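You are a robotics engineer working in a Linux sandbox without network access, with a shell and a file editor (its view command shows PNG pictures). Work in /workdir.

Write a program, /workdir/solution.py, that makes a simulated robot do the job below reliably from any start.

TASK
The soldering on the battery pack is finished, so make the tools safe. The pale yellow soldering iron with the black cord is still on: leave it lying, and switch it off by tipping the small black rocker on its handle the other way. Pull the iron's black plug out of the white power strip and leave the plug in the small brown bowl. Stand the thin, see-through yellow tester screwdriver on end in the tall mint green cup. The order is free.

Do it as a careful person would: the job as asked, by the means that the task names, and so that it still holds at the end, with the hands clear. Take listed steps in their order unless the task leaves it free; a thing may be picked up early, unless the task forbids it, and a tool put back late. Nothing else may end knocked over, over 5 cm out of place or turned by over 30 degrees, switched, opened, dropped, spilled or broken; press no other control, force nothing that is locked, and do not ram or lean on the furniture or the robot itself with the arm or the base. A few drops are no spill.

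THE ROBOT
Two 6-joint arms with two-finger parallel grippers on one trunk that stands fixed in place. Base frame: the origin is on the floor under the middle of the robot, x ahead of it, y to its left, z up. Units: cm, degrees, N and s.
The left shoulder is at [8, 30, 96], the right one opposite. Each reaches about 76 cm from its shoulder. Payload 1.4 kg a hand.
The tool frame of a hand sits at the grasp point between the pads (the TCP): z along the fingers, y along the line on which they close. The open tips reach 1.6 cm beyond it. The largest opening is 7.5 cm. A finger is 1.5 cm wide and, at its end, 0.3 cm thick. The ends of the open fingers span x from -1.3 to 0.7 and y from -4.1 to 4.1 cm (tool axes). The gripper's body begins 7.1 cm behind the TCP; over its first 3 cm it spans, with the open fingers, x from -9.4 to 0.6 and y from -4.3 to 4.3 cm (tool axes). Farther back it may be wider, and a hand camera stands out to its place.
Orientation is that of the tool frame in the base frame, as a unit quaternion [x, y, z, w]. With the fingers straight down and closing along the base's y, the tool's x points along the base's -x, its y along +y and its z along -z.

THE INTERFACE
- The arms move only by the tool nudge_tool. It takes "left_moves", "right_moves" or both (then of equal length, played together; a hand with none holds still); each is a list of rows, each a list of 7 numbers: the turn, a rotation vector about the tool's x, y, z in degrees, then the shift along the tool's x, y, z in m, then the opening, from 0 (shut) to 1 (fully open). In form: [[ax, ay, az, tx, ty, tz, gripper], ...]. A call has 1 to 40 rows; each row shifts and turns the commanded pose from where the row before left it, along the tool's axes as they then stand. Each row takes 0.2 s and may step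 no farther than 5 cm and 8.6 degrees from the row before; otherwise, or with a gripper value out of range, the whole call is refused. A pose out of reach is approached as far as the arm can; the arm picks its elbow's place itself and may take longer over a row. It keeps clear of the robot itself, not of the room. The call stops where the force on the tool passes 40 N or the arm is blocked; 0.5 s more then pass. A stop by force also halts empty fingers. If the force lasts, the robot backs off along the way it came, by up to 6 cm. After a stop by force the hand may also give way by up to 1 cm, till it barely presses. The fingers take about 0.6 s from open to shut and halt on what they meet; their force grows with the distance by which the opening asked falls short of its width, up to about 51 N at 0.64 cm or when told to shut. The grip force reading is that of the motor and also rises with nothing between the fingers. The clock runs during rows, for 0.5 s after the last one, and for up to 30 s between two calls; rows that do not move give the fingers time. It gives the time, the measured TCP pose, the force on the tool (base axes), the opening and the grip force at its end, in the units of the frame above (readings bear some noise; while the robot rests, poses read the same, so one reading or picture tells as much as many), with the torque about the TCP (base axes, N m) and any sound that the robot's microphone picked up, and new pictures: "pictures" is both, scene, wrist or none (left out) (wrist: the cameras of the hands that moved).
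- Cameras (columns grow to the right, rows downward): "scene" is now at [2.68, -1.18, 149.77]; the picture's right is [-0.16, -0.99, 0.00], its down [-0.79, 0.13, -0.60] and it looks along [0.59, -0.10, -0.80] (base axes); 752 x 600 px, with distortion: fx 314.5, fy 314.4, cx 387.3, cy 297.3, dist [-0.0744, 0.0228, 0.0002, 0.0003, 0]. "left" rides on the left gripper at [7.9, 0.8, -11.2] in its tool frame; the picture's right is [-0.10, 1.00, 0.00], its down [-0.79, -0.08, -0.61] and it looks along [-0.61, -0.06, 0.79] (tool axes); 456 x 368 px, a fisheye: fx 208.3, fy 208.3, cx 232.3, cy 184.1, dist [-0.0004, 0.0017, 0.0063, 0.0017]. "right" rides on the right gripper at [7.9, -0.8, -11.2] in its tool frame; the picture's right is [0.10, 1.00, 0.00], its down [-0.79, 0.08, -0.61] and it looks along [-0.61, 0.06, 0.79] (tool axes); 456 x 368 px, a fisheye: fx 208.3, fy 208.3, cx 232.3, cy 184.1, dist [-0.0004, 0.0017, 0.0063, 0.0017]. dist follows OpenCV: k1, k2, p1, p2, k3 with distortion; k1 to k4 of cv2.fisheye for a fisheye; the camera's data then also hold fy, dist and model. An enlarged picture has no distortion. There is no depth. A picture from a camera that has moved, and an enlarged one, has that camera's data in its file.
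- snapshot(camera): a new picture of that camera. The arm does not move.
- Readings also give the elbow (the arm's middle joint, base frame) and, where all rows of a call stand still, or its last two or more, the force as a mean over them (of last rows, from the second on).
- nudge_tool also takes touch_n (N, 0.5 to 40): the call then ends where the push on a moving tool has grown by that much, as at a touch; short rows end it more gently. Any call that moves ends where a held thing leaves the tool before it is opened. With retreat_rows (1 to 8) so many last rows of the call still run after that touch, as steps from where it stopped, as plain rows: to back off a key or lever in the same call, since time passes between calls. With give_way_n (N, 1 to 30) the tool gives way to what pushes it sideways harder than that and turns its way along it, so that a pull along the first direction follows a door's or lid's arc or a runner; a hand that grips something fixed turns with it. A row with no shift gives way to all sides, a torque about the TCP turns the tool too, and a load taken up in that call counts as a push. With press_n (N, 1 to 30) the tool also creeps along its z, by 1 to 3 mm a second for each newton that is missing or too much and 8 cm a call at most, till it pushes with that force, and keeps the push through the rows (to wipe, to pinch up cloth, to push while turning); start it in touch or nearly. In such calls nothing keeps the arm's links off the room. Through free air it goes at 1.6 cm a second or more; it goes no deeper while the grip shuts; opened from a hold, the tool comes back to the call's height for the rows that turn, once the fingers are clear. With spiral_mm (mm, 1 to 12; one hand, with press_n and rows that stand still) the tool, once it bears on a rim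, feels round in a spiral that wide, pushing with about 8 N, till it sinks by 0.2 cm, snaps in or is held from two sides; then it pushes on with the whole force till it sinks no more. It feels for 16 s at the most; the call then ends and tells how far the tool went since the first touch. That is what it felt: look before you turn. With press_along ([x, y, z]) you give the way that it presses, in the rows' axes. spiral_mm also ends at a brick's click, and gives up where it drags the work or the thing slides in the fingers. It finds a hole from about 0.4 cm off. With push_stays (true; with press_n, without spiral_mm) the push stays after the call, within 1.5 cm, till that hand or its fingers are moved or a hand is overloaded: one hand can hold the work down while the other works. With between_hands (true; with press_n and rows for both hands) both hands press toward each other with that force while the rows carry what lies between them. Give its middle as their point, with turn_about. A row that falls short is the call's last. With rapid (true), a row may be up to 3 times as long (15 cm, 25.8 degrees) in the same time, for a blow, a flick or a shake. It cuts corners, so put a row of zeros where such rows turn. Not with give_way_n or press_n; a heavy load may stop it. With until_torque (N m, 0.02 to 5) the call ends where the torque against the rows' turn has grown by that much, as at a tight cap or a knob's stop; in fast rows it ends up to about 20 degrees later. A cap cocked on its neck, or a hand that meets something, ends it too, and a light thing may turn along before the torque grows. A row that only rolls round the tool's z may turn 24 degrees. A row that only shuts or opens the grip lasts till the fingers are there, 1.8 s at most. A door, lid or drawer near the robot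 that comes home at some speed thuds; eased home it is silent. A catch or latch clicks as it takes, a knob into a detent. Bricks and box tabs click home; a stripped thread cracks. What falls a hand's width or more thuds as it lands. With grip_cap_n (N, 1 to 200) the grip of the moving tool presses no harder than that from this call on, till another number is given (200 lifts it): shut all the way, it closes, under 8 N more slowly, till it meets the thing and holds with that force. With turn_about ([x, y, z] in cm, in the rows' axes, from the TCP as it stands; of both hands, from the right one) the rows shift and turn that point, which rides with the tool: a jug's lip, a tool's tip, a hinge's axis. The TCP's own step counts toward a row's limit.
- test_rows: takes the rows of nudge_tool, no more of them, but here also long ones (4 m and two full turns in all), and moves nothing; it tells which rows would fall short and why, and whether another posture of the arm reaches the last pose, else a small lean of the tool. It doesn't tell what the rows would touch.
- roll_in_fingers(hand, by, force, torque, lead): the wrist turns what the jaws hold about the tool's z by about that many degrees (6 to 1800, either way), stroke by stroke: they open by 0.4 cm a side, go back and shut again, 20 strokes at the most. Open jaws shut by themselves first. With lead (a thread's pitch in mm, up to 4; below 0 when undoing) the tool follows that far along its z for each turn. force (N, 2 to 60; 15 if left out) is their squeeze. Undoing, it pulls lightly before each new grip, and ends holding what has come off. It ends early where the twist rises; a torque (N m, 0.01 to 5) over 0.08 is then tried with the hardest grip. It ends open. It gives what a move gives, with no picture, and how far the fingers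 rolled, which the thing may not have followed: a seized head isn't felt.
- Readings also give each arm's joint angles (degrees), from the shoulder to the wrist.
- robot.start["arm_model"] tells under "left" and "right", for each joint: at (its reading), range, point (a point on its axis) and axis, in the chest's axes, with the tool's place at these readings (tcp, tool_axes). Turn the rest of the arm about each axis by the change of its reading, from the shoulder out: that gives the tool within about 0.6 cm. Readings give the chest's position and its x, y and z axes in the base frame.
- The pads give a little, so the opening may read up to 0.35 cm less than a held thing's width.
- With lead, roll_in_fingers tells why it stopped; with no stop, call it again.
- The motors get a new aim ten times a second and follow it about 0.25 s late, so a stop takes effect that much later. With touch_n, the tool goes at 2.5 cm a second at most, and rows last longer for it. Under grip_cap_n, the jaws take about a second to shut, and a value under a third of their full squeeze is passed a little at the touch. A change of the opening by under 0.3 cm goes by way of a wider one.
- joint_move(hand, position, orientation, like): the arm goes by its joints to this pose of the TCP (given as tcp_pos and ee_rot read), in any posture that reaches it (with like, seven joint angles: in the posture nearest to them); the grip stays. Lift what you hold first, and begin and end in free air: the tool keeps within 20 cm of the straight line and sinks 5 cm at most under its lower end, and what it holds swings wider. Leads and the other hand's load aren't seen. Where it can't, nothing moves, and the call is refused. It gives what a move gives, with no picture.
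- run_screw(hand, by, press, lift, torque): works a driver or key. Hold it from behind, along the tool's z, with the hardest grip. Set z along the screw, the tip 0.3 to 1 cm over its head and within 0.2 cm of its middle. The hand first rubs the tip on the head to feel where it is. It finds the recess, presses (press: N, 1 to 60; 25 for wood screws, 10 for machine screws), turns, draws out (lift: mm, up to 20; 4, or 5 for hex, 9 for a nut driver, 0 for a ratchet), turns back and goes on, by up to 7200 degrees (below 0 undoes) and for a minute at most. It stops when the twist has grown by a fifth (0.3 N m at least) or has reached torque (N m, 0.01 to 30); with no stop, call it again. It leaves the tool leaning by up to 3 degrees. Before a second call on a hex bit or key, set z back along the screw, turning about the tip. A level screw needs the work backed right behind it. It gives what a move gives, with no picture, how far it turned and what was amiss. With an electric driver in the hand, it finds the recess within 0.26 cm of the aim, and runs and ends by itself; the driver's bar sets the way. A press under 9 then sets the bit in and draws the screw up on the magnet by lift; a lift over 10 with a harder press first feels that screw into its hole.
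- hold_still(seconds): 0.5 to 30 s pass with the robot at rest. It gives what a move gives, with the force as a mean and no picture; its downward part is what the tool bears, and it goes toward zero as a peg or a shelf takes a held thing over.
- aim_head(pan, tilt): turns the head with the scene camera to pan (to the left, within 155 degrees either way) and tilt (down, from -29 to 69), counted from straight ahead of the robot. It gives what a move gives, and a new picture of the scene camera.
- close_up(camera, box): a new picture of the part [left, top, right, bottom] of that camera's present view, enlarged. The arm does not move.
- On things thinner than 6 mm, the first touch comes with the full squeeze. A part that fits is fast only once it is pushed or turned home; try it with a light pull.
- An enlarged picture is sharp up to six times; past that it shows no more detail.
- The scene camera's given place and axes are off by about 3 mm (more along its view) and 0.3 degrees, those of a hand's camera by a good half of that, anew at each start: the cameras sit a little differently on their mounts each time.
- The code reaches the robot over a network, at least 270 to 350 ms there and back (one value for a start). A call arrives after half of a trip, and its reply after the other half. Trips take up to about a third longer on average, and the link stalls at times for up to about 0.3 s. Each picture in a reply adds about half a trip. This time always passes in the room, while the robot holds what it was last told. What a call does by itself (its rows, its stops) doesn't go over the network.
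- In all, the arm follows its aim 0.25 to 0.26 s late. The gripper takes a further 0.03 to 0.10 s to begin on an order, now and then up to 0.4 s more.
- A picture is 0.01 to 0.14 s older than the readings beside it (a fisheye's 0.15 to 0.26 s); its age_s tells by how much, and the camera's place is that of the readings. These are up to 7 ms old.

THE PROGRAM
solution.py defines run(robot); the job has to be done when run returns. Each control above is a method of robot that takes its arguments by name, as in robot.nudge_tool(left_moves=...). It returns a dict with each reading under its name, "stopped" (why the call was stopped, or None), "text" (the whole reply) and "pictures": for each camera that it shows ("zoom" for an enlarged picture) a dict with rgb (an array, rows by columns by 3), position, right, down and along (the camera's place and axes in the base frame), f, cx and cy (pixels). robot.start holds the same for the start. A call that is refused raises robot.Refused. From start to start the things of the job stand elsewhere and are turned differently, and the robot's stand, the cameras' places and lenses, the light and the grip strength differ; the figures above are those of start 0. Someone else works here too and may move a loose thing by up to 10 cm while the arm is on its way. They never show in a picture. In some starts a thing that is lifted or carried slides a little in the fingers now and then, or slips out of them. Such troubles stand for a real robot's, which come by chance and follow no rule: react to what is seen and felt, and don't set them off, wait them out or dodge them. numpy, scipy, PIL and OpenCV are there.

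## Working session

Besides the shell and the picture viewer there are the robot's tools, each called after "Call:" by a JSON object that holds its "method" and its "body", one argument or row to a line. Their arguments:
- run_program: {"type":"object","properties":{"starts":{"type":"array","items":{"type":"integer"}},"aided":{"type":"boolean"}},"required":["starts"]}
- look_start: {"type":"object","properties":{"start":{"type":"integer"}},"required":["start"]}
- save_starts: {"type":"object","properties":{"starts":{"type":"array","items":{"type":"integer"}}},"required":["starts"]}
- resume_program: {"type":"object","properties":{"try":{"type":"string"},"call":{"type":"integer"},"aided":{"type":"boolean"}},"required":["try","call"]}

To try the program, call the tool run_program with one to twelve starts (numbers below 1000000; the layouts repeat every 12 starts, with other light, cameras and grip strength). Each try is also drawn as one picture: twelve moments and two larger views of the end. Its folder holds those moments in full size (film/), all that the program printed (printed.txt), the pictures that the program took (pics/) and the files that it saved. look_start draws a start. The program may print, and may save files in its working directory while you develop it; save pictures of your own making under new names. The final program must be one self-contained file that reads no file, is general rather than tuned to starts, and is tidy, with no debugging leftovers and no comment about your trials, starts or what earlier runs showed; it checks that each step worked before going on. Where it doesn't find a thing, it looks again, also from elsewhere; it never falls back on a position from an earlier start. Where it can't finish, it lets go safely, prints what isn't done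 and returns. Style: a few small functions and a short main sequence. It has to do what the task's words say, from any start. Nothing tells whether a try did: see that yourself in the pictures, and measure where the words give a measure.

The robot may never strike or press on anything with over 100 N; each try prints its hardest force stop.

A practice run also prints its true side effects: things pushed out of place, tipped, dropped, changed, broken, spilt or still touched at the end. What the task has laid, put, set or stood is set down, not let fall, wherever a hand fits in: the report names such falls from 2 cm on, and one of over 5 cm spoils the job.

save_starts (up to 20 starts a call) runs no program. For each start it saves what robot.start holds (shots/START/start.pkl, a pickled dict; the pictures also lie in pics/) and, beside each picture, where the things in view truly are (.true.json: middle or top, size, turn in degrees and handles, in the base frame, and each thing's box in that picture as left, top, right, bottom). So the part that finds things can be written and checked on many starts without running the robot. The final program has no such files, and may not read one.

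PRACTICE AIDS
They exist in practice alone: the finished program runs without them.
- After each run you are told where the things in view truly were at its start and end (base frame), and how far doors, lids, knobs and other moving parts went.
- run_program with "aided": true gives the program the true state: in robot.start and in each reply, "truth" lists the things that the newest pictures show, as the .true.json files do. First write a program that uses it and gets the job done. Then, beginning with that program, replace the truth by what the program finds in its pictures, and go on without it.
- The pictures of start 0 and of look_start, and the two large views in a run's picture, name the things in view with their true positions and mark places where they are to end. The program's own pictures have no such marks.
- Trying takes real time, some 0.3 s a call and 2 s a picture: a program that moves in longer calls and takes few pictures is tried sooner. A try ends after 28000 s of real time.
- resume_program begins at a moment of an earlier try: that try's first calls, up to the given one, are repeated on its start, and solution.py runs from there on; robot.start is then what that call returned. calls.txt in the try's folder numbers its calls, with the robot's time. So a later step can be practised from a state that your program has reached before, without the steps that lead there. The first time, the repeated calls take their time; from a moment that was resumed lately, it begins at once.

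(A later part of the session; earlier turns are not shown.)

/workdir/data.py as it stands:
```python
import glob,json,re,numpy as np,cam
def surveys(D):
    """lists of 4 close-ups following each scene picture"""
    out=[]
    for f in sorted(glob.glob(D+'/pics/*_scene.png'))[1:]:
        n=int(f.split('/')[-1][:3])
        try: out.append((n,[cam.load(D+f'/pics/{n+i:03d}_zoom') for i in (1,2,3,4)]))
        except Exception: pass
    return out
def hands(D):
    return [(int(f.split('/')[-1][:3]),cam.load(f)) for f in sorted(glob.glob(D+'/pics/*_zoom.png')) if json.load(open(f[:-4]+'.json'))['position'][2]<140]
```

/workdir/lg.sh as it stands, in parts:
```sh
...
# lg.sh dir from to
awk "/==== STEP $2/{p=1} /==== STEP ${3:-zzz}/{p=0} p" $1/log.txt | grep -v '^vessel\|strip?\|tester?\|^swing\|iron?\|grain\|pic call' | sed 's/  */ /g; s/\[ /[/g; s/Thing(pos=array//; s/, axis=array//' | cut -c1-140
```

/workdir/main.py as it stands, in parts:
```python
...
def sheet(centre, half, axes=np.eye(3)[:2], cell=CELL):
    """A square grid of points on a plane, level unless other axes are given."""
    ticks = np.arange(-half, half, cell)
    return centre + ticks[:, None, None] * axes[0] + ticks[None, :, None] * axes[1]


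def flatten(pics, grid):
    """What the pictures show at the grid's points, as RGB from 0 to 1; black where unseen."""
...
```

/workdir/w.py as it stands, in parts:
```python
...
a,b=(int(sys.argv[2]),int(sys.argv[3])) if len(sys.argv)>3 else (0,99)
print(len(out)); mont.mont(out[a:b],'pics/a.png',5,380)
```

Call:
{"method": "run_program", "body": {
  "starts": [132,133,134,135,136,137,138,139,140,141,142,143],
  "aided": true
}}

```text
start 132: the program ran to its end; ended at 64 s after 30 calls; force stops 0; side effects: none; picture: runs/014_start132/film.png
truly, at the start (base frame, cm): iron switch middle [35.5, -6.4, 77.3], turned to 12.0 degrees (shut -12.0, open 12.0); iron plug middle [69.5, -40.5, 79.6], turned -90.0 degrees; brown scrap bowl middle [61.3, -20.1, 76.4], turned 178.0 degrees; neon mains tester middle [47.3, 8.1, 75.7], turned -85.0 degrees; mint pen cup middle [54.3, -7.7, 79.6], turned 177.0 degrees; yellow balance wire middle [32.8, 19.0, 79.5]; white balance wire middle [32.2, 16.5, 79.7]; grey power lead middle [40.9, 24.1, 77.9]; tweezers leg middle [33.7, 28.7, 75.4], turned to -0.0 degrees (shut 0.0, open 5.0); work lamp head middle [56.2, 29.3, 91.9], turned to -0.0 degrees (shut -35.0, open 35.0); red power lead middle [27.5, 16.2, 79.0]; steel tweezers middle [33.7, 30.1, 75.4], turned -69.0 degrees; bare battery pack middle [34.7, 17.4, 77.3], turned -106.0 degrees; solder wire middle [46.3, 24.2, 78.0]; pink wire offcut middle [42.1, 25.0, 75.1]; battery case lid middle [45.2, 32.2, 76.5], turned 88.0 degrees
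truly, at the end (base frame, cm): iron switch middle [35.5, -6.4, 77.3], turned to 12.0 degrees (shut -12.0, open 12.0); iron plug middle [70.3, -29.4, 76.1], turned 108.0 degrees; brown scrap bowl middle [61.3, -20.1, 76.4], turned 178.0 degrees; neon mains tester middle [47.3, 8.1, 75.7], turned -85.0 degrees; mint pen cup middle [54.3, -7.7, 79.6], turned 177.0 degrees; black spare knob middle [41.6, 51.6, 78.5], turned to -0.0 degrees (shut -135.0, open 135.0); grey spare knob middle [41.6, 49.0, 78.5], turned to -0.0 degrees (shut -135.0, open 135.0); test bulb middle [52.1, 55.4, 87.6], turned -88.0 degrees; bulb-limited socket middle [46.2, 54.7, 80.5], turned -88.0 degrees; direct socket middle [46.4, 48.2, 80.5], turned -88.0 degrees; mains test box middle [48.4, 52.2, 79.6], turned -88.0 degrees; finished battery pack middle [40.0, -52.0, 78.6], turned -80.0 degrees; steel tweezers middle [33.7, 30.1, 75.4], turned -69.0 degrees; tweezers leg middle [33.7, 28.7, 75.4], turned to -0.0 degrees (shut 0.0, open 5.0); glue gun plug middle [48.4, 38.7, 75.8], turned -98.0 degrees; glue gun cord middle [44.8, 35.2, 75.1]
truly, parts that move: iron switch turns from -12 (shut) to 12 (open) degrees: 12 at the start, 12 to 12 on the way, 12 at the end; tweezers leg turns from 0 (shut) to 5 (open) degrees: -0 at the start, -0 to -0 on the way, -0 at the end; work lamp head turns from -35 (shut) to 35 (open) degrees: -0 at the start, -0 to -0 on the way, -0 at the end; black spare knob turns from -135 (shut) to 135 (open) degrees: -0 at the start, -0 to -0 on the way, -0 at the end; grey spare knob turns from -135 (shut) to 135 (open) degrees: -0 at the start, -0 to -0 on the way, -0 at the end; power strip switch turns from -12 (shut) to 12 (open) degrees: 12 at the start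, 12 to 12 on the way, 12 at the end
unplug: test slip
Not done: switching the iron off
Not done: leaving its plug in the bowl
Not done: standing the tester in the cup

start 133: the program ran to its end; ended at 63 s after 30 calls; force stops 0; side effects: none; picture: runs/014_start133/film.png
truly, at the start (base frame, cm): iron switch middle [30.5, -6.4, 77.3], turned to 12.0 degrees (shut -12.0, open 12.0); iron plug middle [64.5, -40.5, 79.6], turned -90.0 degrees; brown scrap bowl middle [57.7, -29.6, 76.4], turned -137.0 degrees; neon mains tester middle [41.3, 9.4, 75.7], turned -81.0 degrees; mint pen cup middle [46.7, -10.6, 79.6], turned 135.0 degrees; work lamp head middle [51.2, 29.3, 91.9], turned to -0.0 degrees (shut -35.0, open 35.0); red balance wire middle [28.1, 18.1, 79.8]; yellow balance wire middle [27.8, 19.0, 79.5]; grey power lead middle [35.9, 24.1, 77.9]; white balance wire middle [27.2, 16.5, 79.7]; steel tweezers middle [28.7, 30.1, 75.4], turned -69.0 degrees; tweezers leg middle [28.7, 28.7, 75.4], turned to -0.0 degrees (shut 0.0, open 5.0); solder wire middle [41.3, 24.2, 78.0]; red power lead middle [22.5, 16.2, 79.0]; bare battery pack middle [29.7, 17.4, 77.3], turned -106.0 degrees; battery case lid middle [40.2, 32.2, 76.5], turned 88.0 degrees
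truly, at the end (base frame, cm): iron switch middle [30.5, -6.4, 77.3], turned to 12.0 degrees (shut -12.0, open 12.0); iron plug middle [66.0, -29.0, 76.5], turned 18.0 degrees; brown scrap bowl middle [57.7, -29.6, 76.4], turned -137.0 degrees; neon mains tester middle [41.3, 9.4, 75.7], turned -81.0 degrees; mint pen cup middle [46.7, -10.6, 79.6], turned 135.0 degrees; test bulb middle [47.1, 55.4, 87.6], turned -88.0 degrees; black spare knob middle [36.6, 51.6, 78.5], turned to -0.0 degrees (shut -135.0, open 135.0); grey spare knob middle [36.6, 49.0, 78.5], turned to -0.0 degrees (shut -135.0, open 135.0); bulb-limited socket middle [41.2, 54.7, 80.5], turned -88.0 degrees; direct socket middle [41.4, 48.2, 80.5], turned -88.0 degrees; mains test box middle [43.4, 52.2, 79.6], turned -88.0 degrees; finished battery pack middle [35.0, -52.0, 78.6], turned -80.0 degrees; finished battery pack middle [38.0, -65.0, 78.6], turned -104.0 degrees; 5 volt power module middle [58.5, 54.7, 90.2], turned -90.0 degrees; glue gun plug middle [43.4, 38.7, 75.8], turned -98.0 degrees; glue gun cord middle [39.8, 35.2, 75.1]
truly, parts that move: iron switch turns from -12 (shut) to 12 (open) degrees: 12 at the start, 12 to 12 on the way, 12 at the end; work lamp head turns from -35 (shut) to 35 (open) degrees: -0 at the start, -0 to -0 on the way, -0 at the end; tweezers leg turns from 0 (shut) to 5 (open) degrees: -0 at the start, -0 to -0 on the way, -0 at the end; black spare knob turns from -135 (shut) to 135 (open) degrees: -0 at the start, -0 to -0 on the way, -0 at the end; grey spare knob turns from -135 (shut) to 135 (open) degrees: -0 at the start, -0 to -0 on the way, -0 at the end; power strip switch turns from -12 (shut) to 12 (open) degrees: 12 at the start,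 12 to 12 on the way, 12 at the end
unplug: test slip
Not done: switching the iron off
Not done: leaving its plug in the bowl
Not done: standing the tester in the cup

start 134: the program ran to its end; ended at 64 s after 30 calls; force stops 0; side effects: none; picture: runs/014_start134/film.png
truly, at the start (base frame, cm): iron switch middle [35.5, -6.4, 77.3], turned to 12.0 degrees (shut -12.0, open 12.0); iron plug middle [69.5, -40.5, 79.6], turned -90.0 degrees; brown scrap bowl middle [55.2, -32.5, 76.4], turned 74.0 degrees; neon mains tester middle [46.3, 9.4, 75.7], turned -81.0 degrees; mint pen cup middle [55.0, -11.6, 79.6], turned 162.0 degrees; grey power lead middle [40.9, 24.1, 77.9]; red power lead middle [27.5, 16.2, 79.0]; tweezers leg middle [33.7, 28.7, 75.4], turned to -0.0 degrees (shut 0.0, open 5.0); steel tweezers middle [33.7, 30.1, 75.4], turned -69.0 degrees; work lamp head middle [56.2, 29.3, 91.9], turned to -0.0 degrees (shut -35.0, open 35.0); bare battery pack middle [34.7, 17.4, 77.3], turned -106.0 degrees; battery case lid middle [45.2, 32.2, 76.5], turned 88.0 degrees; glue gun cord middle [44.8, 35.2, 75.1]; solder spool middle [47.5, 24.0, 76.3], turned -90.0 degrees; soldering iron middle [37.8, -1.7, 76.0], turned -118.0 degrees; direct socket middle [46.4, 48.2, 80.5], turned -88.0 degrees
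truly, at the end (base frame, cm): iron switch middle [35.5, -6.4, 77.3], turned to 12.0 degrees (shut -12.0, open 12.0); iron plug middle [61.5, -38.9, 75.9], turned -100.0 degrees; brown scrap bowl middle [55.2, -32.5, 76.4], turned 74.0 degrees; neon mains tester middle [46.3, 9.4, 75.7], turned -81.0 degrees; mint pen cup middle [55.0, -11.6, 79.6], turned 162.0 degrees; black spare knob middle [41.6, 51.6, 78.5], turned to -0.0 degrees (shut -135.0, open 135.0); grey spare knob middle [41.6, 49.0, 78.5], turned to -0.0 degrees (shut -135.0, open 135.0); test bulb middle [52.1, 55.4, 87.6], turned -88.0 degrees; bulb-limited socket middle [46.2, 54.7, 80.5], turned -88.0 degrees; direct socket middle [46.4, 48.2, 80.5], turned -88.0 degrees; mains test box middle [48.4, 52.2, 79.6], turned -88.0 degrees; finished battery pack middle [40.0, -52.0, 78.6], turned -80.0 degrees; finished battery pack middle [43.0, -65.0, 78.6], turned -104.0 degrees; steel tweezers middle [33.7, 30.1, 75.4], turned -69.0 degrees; tweezers leg middle [33.7, 28.7, 75.4], turned to -0.0 degrees (shut 0.0, open 5.0); glue gun plug middle [48.4, 38.7, 75.8], turned -98.0 degrees
truly, parts that move: iron switch turns from -12 (shut) to 12 (open) degrees: 12 at the start, 12 to 12 on the way, 12 at the end; tweezers leg turns from 0 (shut) to 5 (open) degrees: -0 at the start, -0 to -0 on the way, -0 at the end; work lamp head turns from -35 (shut) to 35 (open) degrees: -0 at the start, -0 to -0 on the way, -0 at the end; black spare knob turns from -135 (shut) to 135 (open) degrees: -0 at the start, -0 to -0 on the way, -0 at the end; grey spare knob turns from -135 (shut) to 135 (open) degrees: -0 at the start, -0 to -0 on the way, -0 at the end; power strip switch turns from -12 (shut)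 to 12 (open) degrees: 12 at the start, 12 to 12 on the way, 12 at the end
unplug: test slip
Not done: switching the iron off
Not done: leaving its plug in the bowl
Not done: standing the tester in the cup

start 135: the program ran to its end; ended at 66 s after 30 calls; force stops 0; side effects: none; picture: runs/014_start135/film.png
truly, at the start (base frame, cm): iron switch middle [35.5, -6.4, 77.3], turned to 12.0 degrees (shut -12.0, open 12.0); iron plug middle [69.5, -40.5, 79.6], turned -90.0 degrees; brown scrap bowl middle [69.2, -29.9, 76.4], turned -33.0 degrees; neon mains tester middle [46.3, 9.4, 75.7], turned -81.0 degrees; mint pen cup middle [54.5, -17.6, 79.6], turned -63.0 degrees; white balance wire middle [32.2, 16.5, 79.7]; work lamp head middle [56.2, 29.3, 91.9], turned to -0.0 degrees (shut -35.0, open 35.0); grey power lead middle [40.9, 24.1, 77.9]; tweezers leg middle [33.7, 28.7, 75.4], turned to -0.0 degrees (shut 0.0, open 5.0); steel tweezers middle [33.7, 30.1, 75.4], turned -69.0 degrees; red power lead middle [27.5, 16.2, 79.0]; bare battery pack middle [34.7, 17.4, 77.3], turned -106.0 degrees; battery case lid middle [45.2, 32.2, 76.5], turned 88.0 degrees; glue gun cord middle [44.8, 35.2, 75.1]; soldering iron middle [37.8, -1.7, 76.0], turned -118.0 degrees; solder spool middle [47.5, 24.0, 76.3], turned -90.0 degrees
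truly, at the end (base frame, cm): iron switch middle [35.5, -6.4, 77.3], turned to 12.0 degrees (shut -12.0, open 12.0); iron plug middle [70.3, -31.7, 78.1], turned 37.0 degrees; brown scrap bowl middle [69.2, -29.9, 76.4], turned -33.0 degrees; neon mains tester middle [46.3, 9.4, 75.7], turned -81.0 degrees; mint pen cup middle [54.5, -17.6, 79.6], turned -63.0 degrees; black spare knob middle [41.6, 51.6, 78.5], turned to -0.0 degrees (shut -135.0, open 135.0); grey spare knob middle [41.6, 49.0, 78.5], turned to -0.0 degrees (shut -135.0, open 135.0); test bulb middle [52.1, 55.4, 87.6], turned -88.0 degrees; direct socket middle [46.4, 48.2, 80.5], turned -88.0 degrees; bulb-limited socket middle [46.2, 54.7, 80.5], turned -88.0 degrees; mains test box middle [48.4, 52.2, 79.6], turned -88.0 degrees; steel tweezers middle [33.7, 30.1, 75.4], turned -69.0 degrees; tweezers leg middle [33.7, 28.7, 75.4], turned to -0.0 degrees (shut 0.0, open 5.0); glue gun cord middle [44.8, 35.2, 75.1]; glue gun plug middle [48.4, 38.7, 75.8], turned -98.0 degrees; finished battery pack middle [40.0, -52.0, 78.6], turned -80.0 degrees
truly, parts that move: iron switch turns from -12 (shut) to 12 (open) degrees: 12 at the start, 12 to 12 on the way, 12 at the end; work lamp head turns from -35 (shut) to 35 (open) degrees: -0 at the start, -0 to -0 on the way, -0 at the end; tweezers leg turns from 0 (shut) to 5 (open) degrees: -0 at the start, -0 to -0 on the way, -0 at the end; black spare knob turns from -135 (shut) to 135 (open) degrees: -0 at the start, -0 to -0 on the way, -0 at the end; grey spare knob turns from -135 (shut) to 135 (open) degrees: -0 at the start, -0 to -0 on the way, -0 at the end; power strip switch turns from -12 (shut) to 12 (open) degrees: 12 at the start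, 12 to 12 on the way, 12 at the end
unplug: test slip
Not done: switching the iron off
Done: leaving its plug in the bowl
Not done: standing the tester in the cup

start 136: the program ran to its end; ended at 67 s after 30 calls; force stops 0; side effects: none; picture: runs/014_start136/film.png
truly, at the start (base frame, cm): iron switch middle [35.5, -1.4, 77.3], turned to 12.0 degrees (shut -12.0, open 12.0); iron plug middle [69.5, -35.5, 79.6], turned -90.0 degrees; brown scrap bowl middle [67.6, -21.4, 76.4], turned 12.0 degrees; neon mains tester middle [46.3, 14.4, 75.7], turned -81.0 degrees; mint pen cup middle [56.2, -2.5, 79.6], turned 158.0 degrees; white balance wire middle [32.2, 21.5, 79.7]; red power lead middle [27.5, 21.2, 79.0]; grey power lead middle [40.9, 29.1, 77.9]; bare battery pack middle [34.7, 22.4, 77.3], turned -106.0 degrees; tweezers leg middle [33.7, 33.7, 75.4], turned to -0.0 degrees (shut 0.0, open 5.0); work lamp head middle [56.2, 34.3, 91.9], turned to -0.0 degrees (shut -35.0, open 35.0); steel tweezers middle [33.7, 35.1, 75.4], turned -69.0 degrees; solder wire middle [46.3, 29.2, 78.0]; solder spool middle [47.5, 29.0, 76.3], turned -90.0 degrees; battery case lid middle [45.2, 37.2, 76.5], turned 88.0 degrees; glue gun cord middle [44.8, 40.2, 75.1]
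truly, at the end (base frame, cm): iron switch middle [35.5, -1.4, 77.3], turned to 12.0 degrees (shut -12.0, open 12.0); iron plug middle [70.3, -21.5, 78.2], turned -79.0 degrees; brown scrap bowl middle [67.6, -21.4, 76.4], turned 12.0 degrees; neon mains tester middle [46.3, 14.4, 75.7], turned -81.0 degrees; mint pen cup middle [56.2, -2.5, 79.6], turned 158.0 degrees; grey spare knob middle [41.6, 54.0, 78.5], turned to -0.0 degrees (shut -135.0, open 135.0); black spare knob middle [41.6, 56.6, 78.5], turned to -0.0 degrees (shut -135.0, open 135.0); direct socket middle [46.4, 53.2, 80.5], turned -88.0 degrees; test bulb middle [52.1, 60.4, 87.6], turned -88.0 degrees; bulb-limited socket middle [46.2, 59.7, 80.5], turned -88.0 degrees; steel tweezers middle [33.7, 35.1, 75.4], turned -69.0 degrees; tweezers leg middle [33.7, 33.7, 75.4], turned to -0.0 degrees (shut 0.0, open 5.0); mains test box middle [48.4, 57.2, 79.6], turned -88.0 degrees; glue gun cord middle [44.8, 40.2, 75.1]; glue gun plug middle [48.4, 43.7, 75.8], turned -98.0 degrees; work lamp head middle [56.2, 34.3, 91.9], turned to -0.0 degrees (shut -35.0, open 35.0)
truly, parts that move: iron switch turns from -12 (shut) to 12 (open) degrees: 12 at the start, 12 to 12 on the way, 12 at the end; tweezers leg turns from 0 (shut) to 5 (open) degrees: -0 at the start, -0 to -0 on the way, -0 at the end; work lamp head turns from -35 (shut) to 35 (open) degrees: -0 at the start, -0 to -0 on the way, -0 at the end; grey spare knob turns from -135 (shut) to 135 (open) degrees: -0 at the start, -0 to -0 on the way, -0 at the end; black spare knob turns from -135 (shut) to 135 (open) degrees: -0 at the start, -0 to -0 on the way, -0 at the end; power strip switch turns from -12 (shut) to 12 (open) degrees: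 12 at the start, 12 to 12 on the way, 12 at the end
unplug: test slip
Not done: switching the iron off
Not done: leaving its plug in the bowl
Not done: standing the tester in the cup

start 137: the program ran to its end; ended at 63 s after 30 calls; force stops 0; side effects: none; picture: runs/014_start137/film.png
truly, at the start (base frame, cm): iron switch middle [35.5, -6.4, 77.3], turned to 12.0 degrees (shut -12.0, open 12.0); iron plug middle [69.5, -40.5, 79.6], turned -90.0 degrees; brown scrap bowl middle [56.8, -24.0, 76.4], turned -58.0 degrees; neon mains tester middle [46.3, 9.4, 75.7], turned -81.0 degrees; mint pen cup middle [59.8, -11.5, 79.6], turned 122.0 degrees; grey power lead middle [40.9, 24.1, 77.9]; work lamp head middle [56.2, 29.3, 91.9], turned to -0.0 degrees (shut -35.0, open 35.0); red power lead middle [27.5, 16.2, 79.0]; tweezers leg middle [33.7, 28.7, 75.4], turned to -0.0 degrees (shut 0.0, open 5.0); steel tweezers middle [33.7, 30.1, 75.4], turned -69.0 degrees; bare battery pack middle [34.7, 17.4, 77.3], turned -106.0 degrees; solder wire middle [46.3, 24.2, 78.0]; battery case lid middle [45.2, 32.2, 76.5], turned 88.0 degrees; glue gun cord middle [44.8, 35.2, 75.1]; solder spool middle [47.5, 24.0, 76.3], turned -90.0 degrees; grey spare knob middle [41.6, 49.0, 78.5], turned to -0.0 degrees (shut -135.0, open 135.0)
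truly, at the end (base frame, cm): iron switch middle [35.5, -6.4, 77.3], turned to 12.0 degrees (shut -12.0, open 12.0); iron plug middle [70.8, -33.3, 76.3], turned 64.0 degrees; brown scrap bowl middle [56.8, -24.0, 76.4], turned -58.0 degrees; neon mains tester middle [46.3, 9.4, 75.7], turned -81.0 degrees; mint pen cup middle [59.8, -11.5, 79.6], turned 122.0 degrees; black spare knob middle [41.6, 51.6, 78.5], turned to -0.0 degrees (shut -135.0, open 135.0); grey spare knob middle [41.6, 49.0, 78.5], turned to -0.0 degrees (shut -135.0, open 135.0); test bulb middle [52.1, 55.4, 87.6], turned -88.0 degrees; bulb-limited socket middle [46.2, 54.7, 80.5], turned -88.0 degrees; direct socket middle [46.4, 48.2, 80.5], turned -88.0 degrees; mains test box middle [48.4, 52.2, 79.6], turned -88.0 degrees; finished battery pack middle [40.0, -52.0, 78.6], turned -80.0 degrees; steel tweezers middle [33.7, 30.1, 75.4], turned -69.0 degrees; glue gun plug middle [48.4, 38.7, 75.8], turned -98.0 degrees; tweezers leg middle [33.7, 28.7, 75.4], turned to -0.0 degrees (shut 0.0, open 5.0); glue gun cord middle [44.8, 35.2, 75.1]
truly, parts that move: iron switch turns from -12 (shut) to 12 (open) degrees: 12 at the start, 12 to 12 on the way, 12 at the end; work lamp head turns from -35 (shut) to 35 (open) degrees: -0 at the start, -0 to -0 on the way, -0 at the end; tweezers leg turns from 0 (shut) to 5 (open) degrees: -0 at the start, -0 to -0 on the way, -0 at the end; grey spare knob turns from -135 (shut) to 135 (open) degrees: -0 at the start, -0 to -0 on the way, -0 at the end; black spare knob turns from -135 (shut) to 135 (open) degrees: -0 at the start, -0 to -0 on the way, -0 at the end; power strip switch turns from -12 (shut) to 12 (open) degrees: 12 at the start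, 12 to 12 on the way, 12 at the end
unplug: test slip
Not done: switching the iron off
Not done: leaving its plug in the bowl
Not done: standing the tester in the cup

start 138: the program did not end by itself; ended at 64 s after 31 calls; force stops 0; side effects: none; picture: runs/014_start138/film.png
truly, at the start (base frame, cm): iron switch middle [40.5, -11.4, 77.3], turned to 12.0 degrees (shut -12.0, open 12.0); iron plug middle [74.5, -45.5, 79.6], turned -90.0 degrees; brown scrap bowl middle [74.0, -36.5, 76.4], turned 86.0 degrees; neon mains tester middle [53.3, 5.5, 75.7], turned -84.0 degrees; mint pen cup middle [61.6, -22.5, 79.6], turned 85.0 degrees; yellow balance wire middle [37.8, 14.0, 79.5]; tweezers leg middle [38.7, 23.7, 75.4], turned to -0.0 degrees (shut 0.0, open 5.0); steel tweezers middle [38.7, 25.1, 75.4], turned -69.0 degrees; white balance wire middle [37.2, 11.5, 79.7]; red power lead middle [32.5, 11.2, 79.0]; grey power lead middle [45.9, 19.1, 77.9]; bare battery pack middle [39.7, 12.4, 77.3], turned -106.0 degrees; grey spare knob middle [46.6, 44.0, 78.5], turned to -0.0 degrees (shut -135.0, open 135.0); work lamp head middle [61.2, 24.3, 91.9], turned to -0.0 degrees (shut -35.0, open 35.0); direct socket middle [51.4, 43.2, 80.5], turned -88.0 degrees; black spare knob middle [46.6, 46.6, 78.5], turned to -0.0 degrees (shut -135.0, open 135.0)
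truly, at the end (base frame, cm): iron switch middle [40.4, -11.4, 77.3], turned to 12.0 degrees (shut -12.0, open 12.0); iron plug middle [75.9, -37.9, 78.2], turned 51.0 degrees; brown scrap bowl middle [74.0, -36.5, 76.4], turned 86.0 degrees; neon mains tester middle [53.3, 5.5, 75.7], turned -84.0 degrees; mint pen cup middle [61.6, -22.5, 79.6], turned 85.0 degrees; black spare knob middle [46.6, 46.6, 78.5], turned to -0.0 degrees (shut -135.0, open 135.0); grey spare knob middle [46.6, 44.0, 78.5], turned to -0.0 degrees (shut -135.0, open 135.0); bulb-limited socket middle [51.2, 49.7, 80.5], turned -88.0 degrees; test bulb middle [57.1, 50.4, 87.6], turned -88.0 degrees; direct socket middle [51.4, 43.2, 80.5], turned -88.0 degrees; finished battery pack middle [45.0, -57.0, 78.6], turned -80.0 degrees; mains test box middle [53.4, 47.2, 79.6], turned -88.0 degrees; red half case middle [45.0, -47.8, 76.0], turned -87.0 degrees; finished battery pack middle [48.0, -70.0, 78.6], turned -104.0 degrees; tweezers leg middle [38.7, 23.7, 75.4], turned to -0.0 degrees (shut 0.0, open 5.0); steel tweezers middle [38.7, 25.1, 75.4], turned -69.0 degrees
truly, parts that move: iron switch turns from -12 (shut) to 12 (open) degrees: 12 at the start, 12 to 12 on the way, 12 at the end; tweezers leg turns from 0 (shut) to 5 (open) degrees: -0 at the start, -0 to -0 on the way, -0 at the end; grey spare knob turns from -135 (shut) to 135 (open) degrees: -0 at the start, -0 to -0 on the way, -0 at the end; work lamp head turns from -35 (shut) to 35 (open) degrees: -0 at the start, -0 to -0 on the way, -0 at the end; black spare knob turns from -135 (shut) to 135 (open) degrees: -0 at the start, -0 to -0 on the way, -0 at the end; power strip switch turns from -12 (shut) to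 12 (open) degrees: 12 at the start, 12 to 12 on the way, 12 at the end
unplug: test slip

start 139: the program ran to its end; ended at 53 s after 32 calls; force stops 0; side effects: none; picture: runs/014_start139/film.png
truly, at the start (base frame, cm): iron switch middle [40.5, -11.4, 77.3], turned to 12.0 degrees (shut -12.0, open 12.0); iron plug middle [74.5, -45.5, 79.6], turned -90.0 degrees; brown scrap bowl middle [63.7, -31.9, 76.4], turned -37.0 degrees; neon mains tester middle [51.3, 4.4, 75.7], turned -81.0 degrees; mint pen cup middle [59.7, -11.4, 79.6], turned 86.0 degrees; tweezers leg middle [38.7, 23.7, 75.4], turned to -0.0 degrees (shut 0.0, open 5.0); steel tweezers middle [38.7, 25.1, 75.4], turned -69.0 degrees; white balance wire middle [37.2, 11.5, 79.7]; red power lead middle [32.5, 11.2, 79.0]; grey power lead middle [45.9, 19.1, 77.9]; bare battery pack middle [39.7, 12.4, 77.3], turned -106.0 degrees; soldering iron middle [42.8, -6.7, 76.0], turned -118.0 degrees; work lamp head middle [61.2, 24.3, 91.9], turned to -0.0 degrees (shut -35.0, open 35.0); direct socket middle [51.4, 43.2, 80.5], turned -88.0 degrees; black spare knob middle [46.6, 46.6, 78.5], turned to -0.0 degrees (shut -135.0, open 135.0); battery case lid middle [50.2, 27.2, 76.5], turned 88.0 degrees
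truly, at the end (base frame, cm): iron switch middle [40.5, -11.4, 77.3], turned to 12.0 degrees (shut -12.0, open 12.0); iron plug middle [74.5, -45.5, 79.6], turned -90.0 degrees; brown scrap bowl middle [63.7, -31.9, 76.4], turned -37.0 degrees; neon mains tester middle [51.3, 4.4, 75.7], turned -81.0 degrees; mint pen cup middle [59.7, -11.4, 79.6], turned 86.0 degrees; black spare knob middle [46.6, 46.6, 78.5], turned to -0.0 degrees (shut -135.0, open 135.0); grey spare knob middle [46.6, 44.0, 78.5], turned to -0.0 degrees (shut -135.0, open 135.0); bulb-limited socket middle [51.2, 49.7, 80.5], turned -88.0 degrees; test bulb middle [57.1, 50.4, 87.6], turned -88.0 degrees; direct socket middle [51.4, 43.2, 80.5], turned -88.0 degrees; finished battery pack middle [45.0, -57.0, 78.6], turned -80.0 degrees; mains test box middle [53.4, 47.2, 79.6], turned -88.0 degrees; red half case middle [45.0, -47.8, 76.0], turned -87.0 degrees; finished battery pack middle [48.0, -70.0, 78.6], turned -104.0 degrees; tweezers leg middle [38.7, 23.7, 75.4], turned to -0.0 degrees (shut 0.0, open 5.0); steel tweezers middle [38.7, 25.1, 75.4], turned -69.0 degrees
truly, parts that move: iron switch turns from -12 (shut) to 12 (open) degrees: 12 at the start, 12 to 12 on the way, 12 at the end; tweezers leg turns from 0 (shut) to 5 (open) degrees: -0 at the start, -0 to -0 on the way, -0 at the end; work lamp head turns from -35 (shut) to 35 (open) degrees: -0 at the start, -0 to -0 on the way, -0 at the end; black spare knob turns from -135 (shut) to 135 (open) degrees: -0 at the start, -0 to -0 on the way, -0 at the end; grey spare knob turns from -135 (shut) to 135 (open) degrees: -0 at the start, -0 to -0 on the way, -0 at the end; test box switch turns from -12 (shut) to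 12 (open) degrees: 12 at the start, 12 to 12 on the way, 12 at the end
unplug: the plug is not to be seen
iron_is_off: the rocker's marks are not to be seen
Not done: switching the iron off
Not done: leaving its plug in the bowl
Not done: standing the tester in the cup

start 140: the program ran to its end; ended at 64 s after 30 calls; force stops 0; side effects: none; picture: runs/014_start140/film.png
truly, at the start (base frame, cm): iron switch middle [30.5, -6.4, 77.3], turned to 12.0 degrees (shut -12.0, open 12.0); iron plug middle [64.5, -40.5, 79.6], turned -90.0 degrees; brown scrap bowl middle [59.2, -27.6, 76.4], turned -4.0 degrees; neon mains tester middle [41.3, 9.4, 75.7], turned -81.0 degrees; mint pen cup middle [54.0, -15.7, 79.6], turned -93.0 degrees; work lamp head middle [51.2, 29.3, 91.9], turned to -0.0 degrees (shut -35.0, open 35.0); yellow balance wire middle [27.8, 19.0, 79.5]; grey power lead middle [35.9, 24.1, 77.9]; white balance wire middle [27.2, 16.5, 79.7]; steel tweezers middle [28.7, 30.1, 75.4], turned -69.0 degrees; tweezers leg middle [28.7, 28.7, 75.4], turned to -0.0 degrees (shut 0.0, open 5.0); solder wire middle [41.3, 24.2, 78.0]; red power lead middle [22.5, 16.2, 79.0]; bare battery pack middle [29.7, 17.4, 77.3], turned -106.0 degrees; battery case lid middle [40.2, 32.2, 76.5], turned 88.0 degrees; pink wire offcut middle [37.1, 25.0, 75.1]
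truly, at the end (base frame, cm): iron switch middle [30.5, -6.4, 77.3], turned to 12.0 degrees (shut -12.0, open 12.0); iron plug middle [66.2, -32.3, 76.6], turned -22.0 degrees; brown scrap bowl middle [59.2, -27.6, 76.4], turned -4.0 degrees; neon mains tester middle [41.3, 9.4, 75.7], turned -81.0 degrees; mint pen cup middle [54.0, -15.7, 79.6], turned -93.0 degrees; test bulb middle [47.1, 55.4, 87.6], turned -88.0 degrees; black spare knob middle [36.6, 51.6, 78.5], turned to -0.0 degrees (shut -135.0, open 135.0); grey spare knob middle [36.6, 49.0, 78.5], turned to -0.0 degrees (shut -135.0, open 135.0); bulb-limited socket middle [41.2, 54.7, 80.5], turned -88.0 degrees; direct socket middle [41.4, 48.2, 80.5], turned -88.0 degrees; mains test box middle [43.4, 52.2, 79.6], turned -88.0 degrees; finished battery pack middle [35.0, -52.0, 78.6], turned -80.0 degrees; finished battery pack middle [38.0, -65.0, 78.6], turned -104.0 degrees; 5 volt power module middle [58.5, 54.7, 90.2], turned -90.0 degrees; glue gun plug middle [43.4, 38.7, 75.8], turned -98.0 degrees; glue gun cord middle [39.8, 35.2, 75.1]
truly, parts that move: iron switch turns from -12 (shut) to 12 (open) degrees: 12 at the start, 12 to 12 on the way, 12 at the end; work lamp head turns from -35 (shut) to 35 (open) degrees: -0 at the start, -0 to -0 on the way, -0 at the end; tweezers leg turns from 0 (shut) to 5 (open) degrees: -0 at the start, -0 to -0 on the way, -0 at the end; black spare knob turns from -135 (shut) to 135 (open) degrees: -0 at the start, -0 to -0 on the way, -0 at the end; grey spare knob turns from -135 (shut) to 135 (open) degrees: -0 at the start, -0 to -0 on the way, -0 at the end; power strip switch turns from -12 (shut) to 12 (open) degrees: 12 at the start, 12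 to 12 on the way, 12 at the end
unplug: test slip
Not done: switching the iron off
Not done: leaving its plug in the bowl
Not done: standing the tester in the cup

start 141: the program ran to its end; ended at 70 s after 34 calls; force stops 0; side effects: none; picture: runs/014_start141/film.png
truly, at the start (base frame, cm): iron switch middle [40.5, -6.4, 77.3], turned to 12.0 degrees (shut -12.0, open 12.0); iron plug middle [74.5, -40.5, 79.6], turned -90.0 degrees; brown scrap bowl middle [58.7, -32.1, 76.4], turned 178.0 degrees; neon mains tester middle [51.3, 9.4, 75.7], turned -81.0 degrees; mint pen cup middle [63.6, -7.8, 79.6], turned -137.0 degrees; red power lead middle [32.5, 16.2, 79.0]; tweezers leg middle [38.7, 28.7, 75.4], turned to -0.0 degrees (shut 0.0, open 5.0); steel tweezers middle [38.7, 30.1, 75.4], turned -69.0 degrees; grey power lead middle [45.9, 24.1, 77.9]; bare battery pack middle [39.7, 17.4, 77.3], turned -106.0 degrees; work lamp head middle [61.2, 29.4, 91.9], turned to -0.0 degrees (shut -35.0, open 35.0); battery case lid middle [50.2, 32.2, 76.5], turned 88.0 degrees; soldering iron middle [42.8, -1.7, 76.0], turned -118.0 degrees; glue gun cord middle [49.8, 35.2, 75.1]; solder spool middle [52.5, 24.0, 76.3], turned -90.0 degrees; grey spare knob middle [46.6, 49.0, 78.5], turned to -0.0 degrees (shut -135.0, open 135.0)
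truly, at the end (base frame, cm): iron switch middle [40.5, -6.4, 77.3], turned to 12.0 degrees (shut -12.0, open 12.0); iron plug middle [69.9, -38.6, 77.1], turned -105.0 degrees; brown scrap bowl middle [58.7, -32.1, 76.4], turned 178.0 degrees; neon mains tester middle [51.3, 9.4, 75.7], turned -81.0 degrees; mint pen cup middle [63.6, -7.8, 79.6], turned -137.0 degrees; black spare knob middle [46.5, 51.6, 78.5], turned to -0.0 degrees (shut -135.0, open 135.0); grey spare knob middle [46.6, 49.0, 78.5], turned to -0.0 degrees (shut -135.0, open 135.0); bulb-limited socket middle [51.2, 54.7, 80.5], turned -88.0 degrees; direct socket middle [51.4, 48.2, 80.5], turned -88.0 degrees; test bulb middle [57.0, 55.4, 87.6], turned -88.0 degrees; mains test box middle [53.4, 52.2, 79.6], turned -88.0 degrees; finished battery pack middle [45.0, -52.0, 78.6], turned -80.0 degrees; tweezers leg middle [38.7, 28.7, 75.4], turned to -0.0 degrees (shut 0.0, open 5.0); steel tweezers middle [38.7, 30.1, 75.4], turned -69.0 degrees; glue gun cord middle [49.8, 35.2, 75.1]; finished battery pack middle [48.0, -65.0, 78.6], turned -104.0 degrees
truly, parts that move: iron switch turns from -12 (shut) to 12 (open) degrees: 12 at the start, 12 to 12 on the way, 12 at the end; tweezers leg turns from 0 (shut) to 5 (open) degrees: -0 at the start, -0 to -0 on the way, -0 at the end; work lamp head turns from -35 (shut) to 35 (open) degrees: -0 at the start, -0 to -0 on the way, -0 at the end; grey spare knob turns from -135 (shut) to 135 (open) degrees: -0 at the start, -0 to -0 on the way, -0 at the end; black spare knob turns from -135 (shut) to 135 (open) degrees: -0 at the start, -0 to -0 on the way, -0 at the end; power strip switch turns from -12 (shut) to 12 (open) degrees: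 12 at the start, 12 to 12 on the way, 12 at the end
unplug: test slip
Not done: switching the iron off
Not done: leaving its plug in the bowl
Not done: standing the tester in the cup

start 142: the program ran to its end; ended at 73 s after 34 calls; force stops 0; side effects: none; picture: runs/014_start142/film.png
truly, at the start (base frame, cm): iron switch middle [35.5, -6.4, 77.3], turned to 12.0 degrees (shut -12.0, open 12.0); iron plug middle [69.5, -40.5, 79.6], turned -90.0 degrees; brown scrap bowl middle [64.9, -31.5, 76.4], turned -159.0 degrees; neon mains tester middle [47.8, 6.8, 75.7], turned -99.0 degrees; mint pen cup middle [57.1, -7.8, 79.6], turned -88.0 degrees; white balance wire middle [32.2, 16.5, 79.7]; red power lead middle [27.5, 16.2, 79.0]; grey power lead middle [40.9, 24.1, 77.9]; tweezers leg middle [33.7, 28.7, 75.4], turned to -0.0 degrees (shut 0.0, open 5.0); steel tweezers middle [33.7, 30.1, 75.4], turned -69.0 degrees; work lamp head middle [56.2, 29.3, 91.9], turned to -0.0 degrees (shut -35.0, open 35.0); bare battery pack middle [34.7, 17.4, 77.3], turned -106.0 degrees; battery case lid middle [45.2, 32.2, 76.5], turned 88.0 degrees; glue gun cord middle [44.8, 35.2, 75.1]; red half case middle [40.0, -42.8, 76.0], turned -87.0 degrees; solder spool middle [47.5, 24.0, 76.3], turned -90.0 degrees
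truly, at the end (base frame, cm): iron switch middle [35.5, -6.4, 77.3], turned to 12.0 degrees (shut -12.0, open 12.0); iron plug middle [71.1, -33.1, 76.5], turned -10.0 degrees; brown scrap bowl middle [64.9, -31.5, 76.4], turned -159.0 degrees; neon mains tester middle [47.8, 6.8, 75.7], turned -99.0 degrees; mint pen cup middle [57.1, -7.8, 79.6], turned -88.0 degrees; black spare knob middle [41.6, 51.6, 78.5], turned to -0.0 degrees (shut -135.0, open 135.0); grey spare knob middle [41.6, 49.0, 78.5], turned to -0.0 degrees (shut -135.0, open 135.0); test bulb middle [52.1, 55.4, 87.6], turned -88.0 degrees; bulb-limited socket middle [46.2, 54.7, 80.5], turned -88.0 degrees; direct socket middle [46.4, 48.2, 80.5], turned -88.0 degrees; mains test box middle [48.4, 52.2, 79.6], turned -88.0 degrees; finished battery pack middle [40.0, -52.0, 78.6], turned -80.0 degrees; finished battery pack middle [43.0, -65.0, 78.6], turned -104.0 degrees; glue gun plug middle [48.4, 38.7, 75.8], turned -98.0 degrees; steel tweezers middle [33.7, 30.1, 75.4], turned -69.0 degrees; tweezers leg middle [33.7, 28.7, 75.4], turned to -0.0 degrees (shut 0.0, open 5.0)
truly, parts that move: iron switch turns from -12 (shut) to 12 (open) degrees: 12 at the start, 12 to 12 on the way, 12 at the end; tweezers leg turns from 0 (shut) to 5 (open) degrees: -0 at the start, -0 to -0 on the way, -0 at the end; work lamp head turns from -35 (shut) to 35 (open) degrees: -0 at the start, -0 to -0 on the way, -0 at the end; grey spare knob turns from -135 (shut) to 135 (open) degrees: -0 at the start, -0 to -0 on the way, -0 at the end; black spare knob turns from -135 (shut) to 135 (open) degrees: -0 at the start, -0 to -0 on the way, -0 at the end; power strip switch turns from -12 (shut)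 to 12 (open) degrees: 12 at the start, 12 to 12 on the way, 12 at the end
unplug: test slip
Not done: switching the iron off
Not done: leaving its plug in the bowl
Not done: standing the tester in the cup

start 143: the program ran to its end; ended at 64 s after 30 calls; force stops 0; side effects: none; picture: runs/014_start143/film.png
truly, at the start (base frame, cm): iron switch middle [35.5, -1.4, 77.3], turned to 12.0 degrees (shut -12.0, open 12.0); iron plug middle [69.5, -35.5, 79.6], turned -90.0 degrees; brown scrap bowl middle [55.4, -17.9, 76.4], turned -161.0 degrees; neon mains tester middle [47.6, 14.3, 75.7], turned -89.0 degrees; mint pen cup middle [62.0, -2.2, 79.6], turned -2.0 degrees; white balance wire middle [32.2, 21.5, 79.7]; red power lead middle [27.5, 21.2, 79.0]; grey power lead middle [40.9, 29.1, 77.9]; bare battery pack middle [34.7, 22.4, 77.3], turned -106.0 degrees; tweezers leg middle [33.7, 33.7, 75.4], turned to -0.0 degrees (shut 0.0, open 5.0); steel tweezers middle [33.7, 35.1, 75.4], turned -69.0 degrees; work lamp head middle [56.2, 34.4, 91.9], turned to -0.0 degrees (shut -35.0, open 35.0); solder wire middle [46.3, 29.2, 78.0]; solder spool middle [47.5, 29.0, 76.3], turned -90.0 degrees; battery case lid middle [45.2, 37.2, 76.5], turned 88.0 degrees; soldering iron middle [37.8, 3.3, 76.0], turned -118.0 degrees
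truly, at the end (base frame, cm): iron switch middle [35.5, -1.4, 77.3], turned to 12.0 degrees (shut -12.0, open 12.0); iron plug middle [70.9, -26.3, 76.1], turned 103.0 degrees; brown scrap bowl middle [55.4, -17.9, 76.4], turned -161.0 degrees; neon mains tester middle [47.6, 14.3, 75.7], turned -89.0 degrees; mint pen cup middle [62.0, -2.2, 79.6], turned -2.0 degrees; grey spare knob middle [41.6, 54.0, 78.5], turned to -0.0 degrees (shut -135.0, open 135.0); black spare knob middle [41.5, 56.6, 78.5], turned to -0.0 degrees (shut -135.0, open 135.0); direct socket middle [46.4, 53.2, 80.5], turned -88.0 degrees; test bulb middle [52.0, 60.4, 87.6], turned -88.0 degrees; bulb-limited socket middle [46.2, 59.7, 80.5], turned -88.0 degrees; steel tweezers middle [33.7, 35.1, 75.4], turned -69.0 degrees; tweezers leg middle [33.7, 33.7, 75.4], turned to -0.0 degrees (shut 0.0, open 5.0); mains test box middle [48.4, 57.2, 79.6], turned -88.0 degrees; glue gun cord middle [44.8, 40.2, 75.1]; glue gun plug middle [48.4, 43.7, 75.8], turned -98.0 degrees; work lamp head middle [56.2, 34.4, 91.9], turned to -0.0 degrees (shut -35.0, open 35.0)
truly, parts that move: iron switch turns from -12 (shut) to 12 (open) degrees: 12 at the start, 12 to 12 on the way, 12 at the end; tweezers leg turns from 0 (shut) to 5 (open) degrees: -0 at the start, -0 to -0 on the way, -0 at the end; work lamp head turns from -35 (shut) to 35 (open) degrees: -0 at the start, -0 to -0 on the way, -0 at the end; grey spare knob turns from -135 (shut) to 135 (open) degrees: -0 at the start, -0 to -0 on the way, -0 at the end; black spare knob turns from -135 (shut) to 135 (open) degrees: -0 at the start, -0 to -0 on the way, -0 at the end; power strip switch turns from -12 (shut) to 12 (open) degrees: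 12 at the start, 12 to 12 on the way, 12 at the end
unplug: test slip
Not done: switching the iron off
Not done: leaving its plug in the bowl
Not done: standing the tester in the cup
```

```bash
cd /workdir; tail -5 runs/014_start138/printed.txt | cut -c1-200; tail -3 runs/014_start138/calls.txt; tail -4 runs/014_start138/log.txt | cut -c1-200; grep -E "strip\?|marks" runs/014_start139/log.txt | cut -c1-150; grep -h "strip?" runs/014_start1*/log.txt | grep -v "\[\]" | cut -c1-150; grep -B3 -h pop runs/014_start1*/log.txt | grep pop | sed 's/  */ /g' | cut -c1-90
cat > t.py <<'E'
import data,cv2,numpy as np,re,glob
from main import *
import main
main.dbg=lambda *a:None
ims=[]
for s in (132,133,134,135,136,137,138,140,141,142,143):
    D=f'runs/014_start{s}'
    S=data.surveys(D)
    t=np.array(re.findall(r'TRUE plug \((.*?)\)',open(D+'/log.txt').read())[-1].split(','),float)
    im=flatten(S[1][1],sheet(np.r_[t[:2],76],9,cell=.06))[::-1,::-1]
    im=np.clip(im*420,0,255).astype(np.uint8)[...,::-1].copy()
    cv2.putText(im,f'{s} {t[2]} y{t[3]:.0f} t{t[4]:.0f}',(2,14),0,.5,(0,0,255))
    ims.append(im[:300,:300])
ims.append(ims[0]*0)
cv2.imwrite('pics/a.png',np.vstack([np.hstack(ims[i:i+6]) for i in (0,6)]))
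E
python3 t.py
```

```text
unplug: test slip
29 62.8 s close_up
30 63.2 s close_up
31 63.7 s close_up
  mv 60.5 r 16 [ 16.71 -58.86 101.26] F [ 1.1 -1.3  0.3] w 5.52 
    TRUE plug (75.9, -37.9, 78.2, 51.0, 99) [76.5, 79.9]
vessel 9.2 [[0.93, 61.43, -22.14]]
vessel 2.7 [[0.95, 73.96, -35.97]]
strip? [48.52 10.3  78.1 ] [0.69 0.72 0.  ] 41.71 23.38 0.54 [7.8144, 7.36, 6.4512, 4.115200000000001, 3.6672000000000002, 2.912, 2.5344]
strip? [ 72.02 -50.45  78.1 ] [ 0.18 -0.98  0.  ] 12.55 24.03 0.76 [9.427200000000001, 9.0496]
strip? [ 72.62 -53.26  78.1 ] [ 0.15 -0.99  0.  ] 12.84 30.39 0.76 [8.192, 7.6928]
strip? [43.96  1.35 78.1 ] [0. 1. 0.] 26.4 19.68 0.58 []
marks [[0.26, 0.0, 51.89, 1.15, 77.81], [0.39, 1.0, 52.86, 1.24, 77.45]]
SETBACK iron_is_off the rocker's marks are not to be seen
strip? [43.92 15.34 78.1 ] [0.65 0.76 0.  ] 35.78 18.58 0.62 [8.3648, 4.268800000000001]
strip? [ 68.2  -48.77  78.1 ] [ 0. -1.  0.] 8.96 26.88 0.91 [8.096]
strip? [ 62.71 -48.46  78.1 ] [0. 1. 0.] 27.52 8.32 0.93 [7.5968]
strip? [44.22 14.98 78.1 ] [0.64 0.77 0.  ] 38.08 18.41 0.58 [8.5504, 3.3728000000000002]
strip? [ 68.88 -48.53  78.1 ] [0. 1. 0.] 27.36 8.56 0.93 [7.9808]
strip? [ 67.76 -48.38  78.1 ] [ 0. -1.  0.] 8.48 27.6 0.92 [8.1792]
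strip? [ 69.44 -44.24  78.1 ] [ 0. -1.  0.] 8.64 29.92 0.9 [8.1088]
strip? [ 68.45 -48.47  78.1 ] [0. 1. 0.] 27.52 8.48 0.93 [8.313600000000001]
strip? [49.38 13.97 78.1 ] [0.66 0.75 0.  ] 30.99 23.2 0.55 [7.6352, 6.2336, 3.68]
strip? [ 73.44 -50.94  78.1 ] [ 0. -1.  0.] 9.76 22.8 0.89 [9.344000000000001]
strip? [48.52 10.3  78.1 ] [0.69 0.72 0.  ] 41.71 23.38 0.54 [7.8144, 7.36, 6.4512, 4.115200000000001, 3.6672000000000002, 2.912, 2.5344]
strip? [ 72.02 -50.45  78.1 ] [ 0.18 -0.98  0.  ] 12.55 24.03 0.76 [9.427200000000001, 9.0496]
strip? [ 72.62 -53.26  78.1 ] [ 0.15 -0.99  0.  ] 12.84 30.39 0.76 [8.192, 7.6928]
strip? [ 64.04 -49.11  78.1 ] [ 0. -1.  0.] 8.48 26.32 0.92 [8.192]
strip? [46.29 14.65 78.1 ] [0.66 0.75 0.  ] 29.81 17.97 0.62 [8.4352, 4.288]
strip? [ 73.76 -48.59  78.1 ] [ 0. -1.  0.] 9.2 27.28 0.91 [8.345600000000001]
strip? [ 69.35 -49.    78.1 ] [0. 1. 0.] 26.56 8.64 0.92 [8.2944]
strip? [44.26 20.42 78.1 ] [0.68 0.73 0.  ] 31.46 17.75 0.62 [11.3024, 6.2656, 2.8352]
strip? [ 69.03 -44.48  78.1 ] [0. 1. 0.] 29.84 8.64 0.91 [7.9552000000000005]
 mv 44.0 r 22 [ 69.13 -40.75 87.66] F [-3.7 0.3 -2.6] w 2.22 heard: pop
 mv 43.4 r 21 [ 63.83 -40.29 87.67] F [-3.6 1.2 -1.7] w 2.21 heard: pop
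 mv 44.1 r 22 [ 69.98 -40.24 88.56] F [-4.4 1.6 -1.2] w 2.21 heard: pop
 mv 45.7 r 22 [ 68.63 -40.05 86.98] F [-6.9 1.6 -3. ] w 2.21 heard: pop
 mv 44.7 r 22 [ 70.78 -35.49 89.21] F [-9.6 2.3 -1.8] w 2.21 heard: pop
 mv 43.7 r 22 [ 69.26 -40.13 87.5 ] F [-2.8 -0.1 -2.9] w 2.2 heard: pop
 mv 44.8 r 22 [ 73.93 -45.03 86.89] F [-2.6 0.1 -1.7] w 2.6 heard: pop
 mv 43.6 r 22 [ 65.39 -41.73 88.16] F [-3.2 0.5 -2. ] w 2.21 heard: pop
 mv 49.3 r 22 [ 74.86 -40.37 88.02] F [-12.5 1.9 -1.5] w 2.55 heard: pop
 mv 52.2 r 22 [ 70.3 -40.93 85.99] F [ 0.4 -0.1 -1.7] w 2.2 heard: pop
 mv 44.2 r 21 [ 69.82 -35.62 87.46] F [-0.7 0.7 -1.2] w 2.18 heard: pop
```

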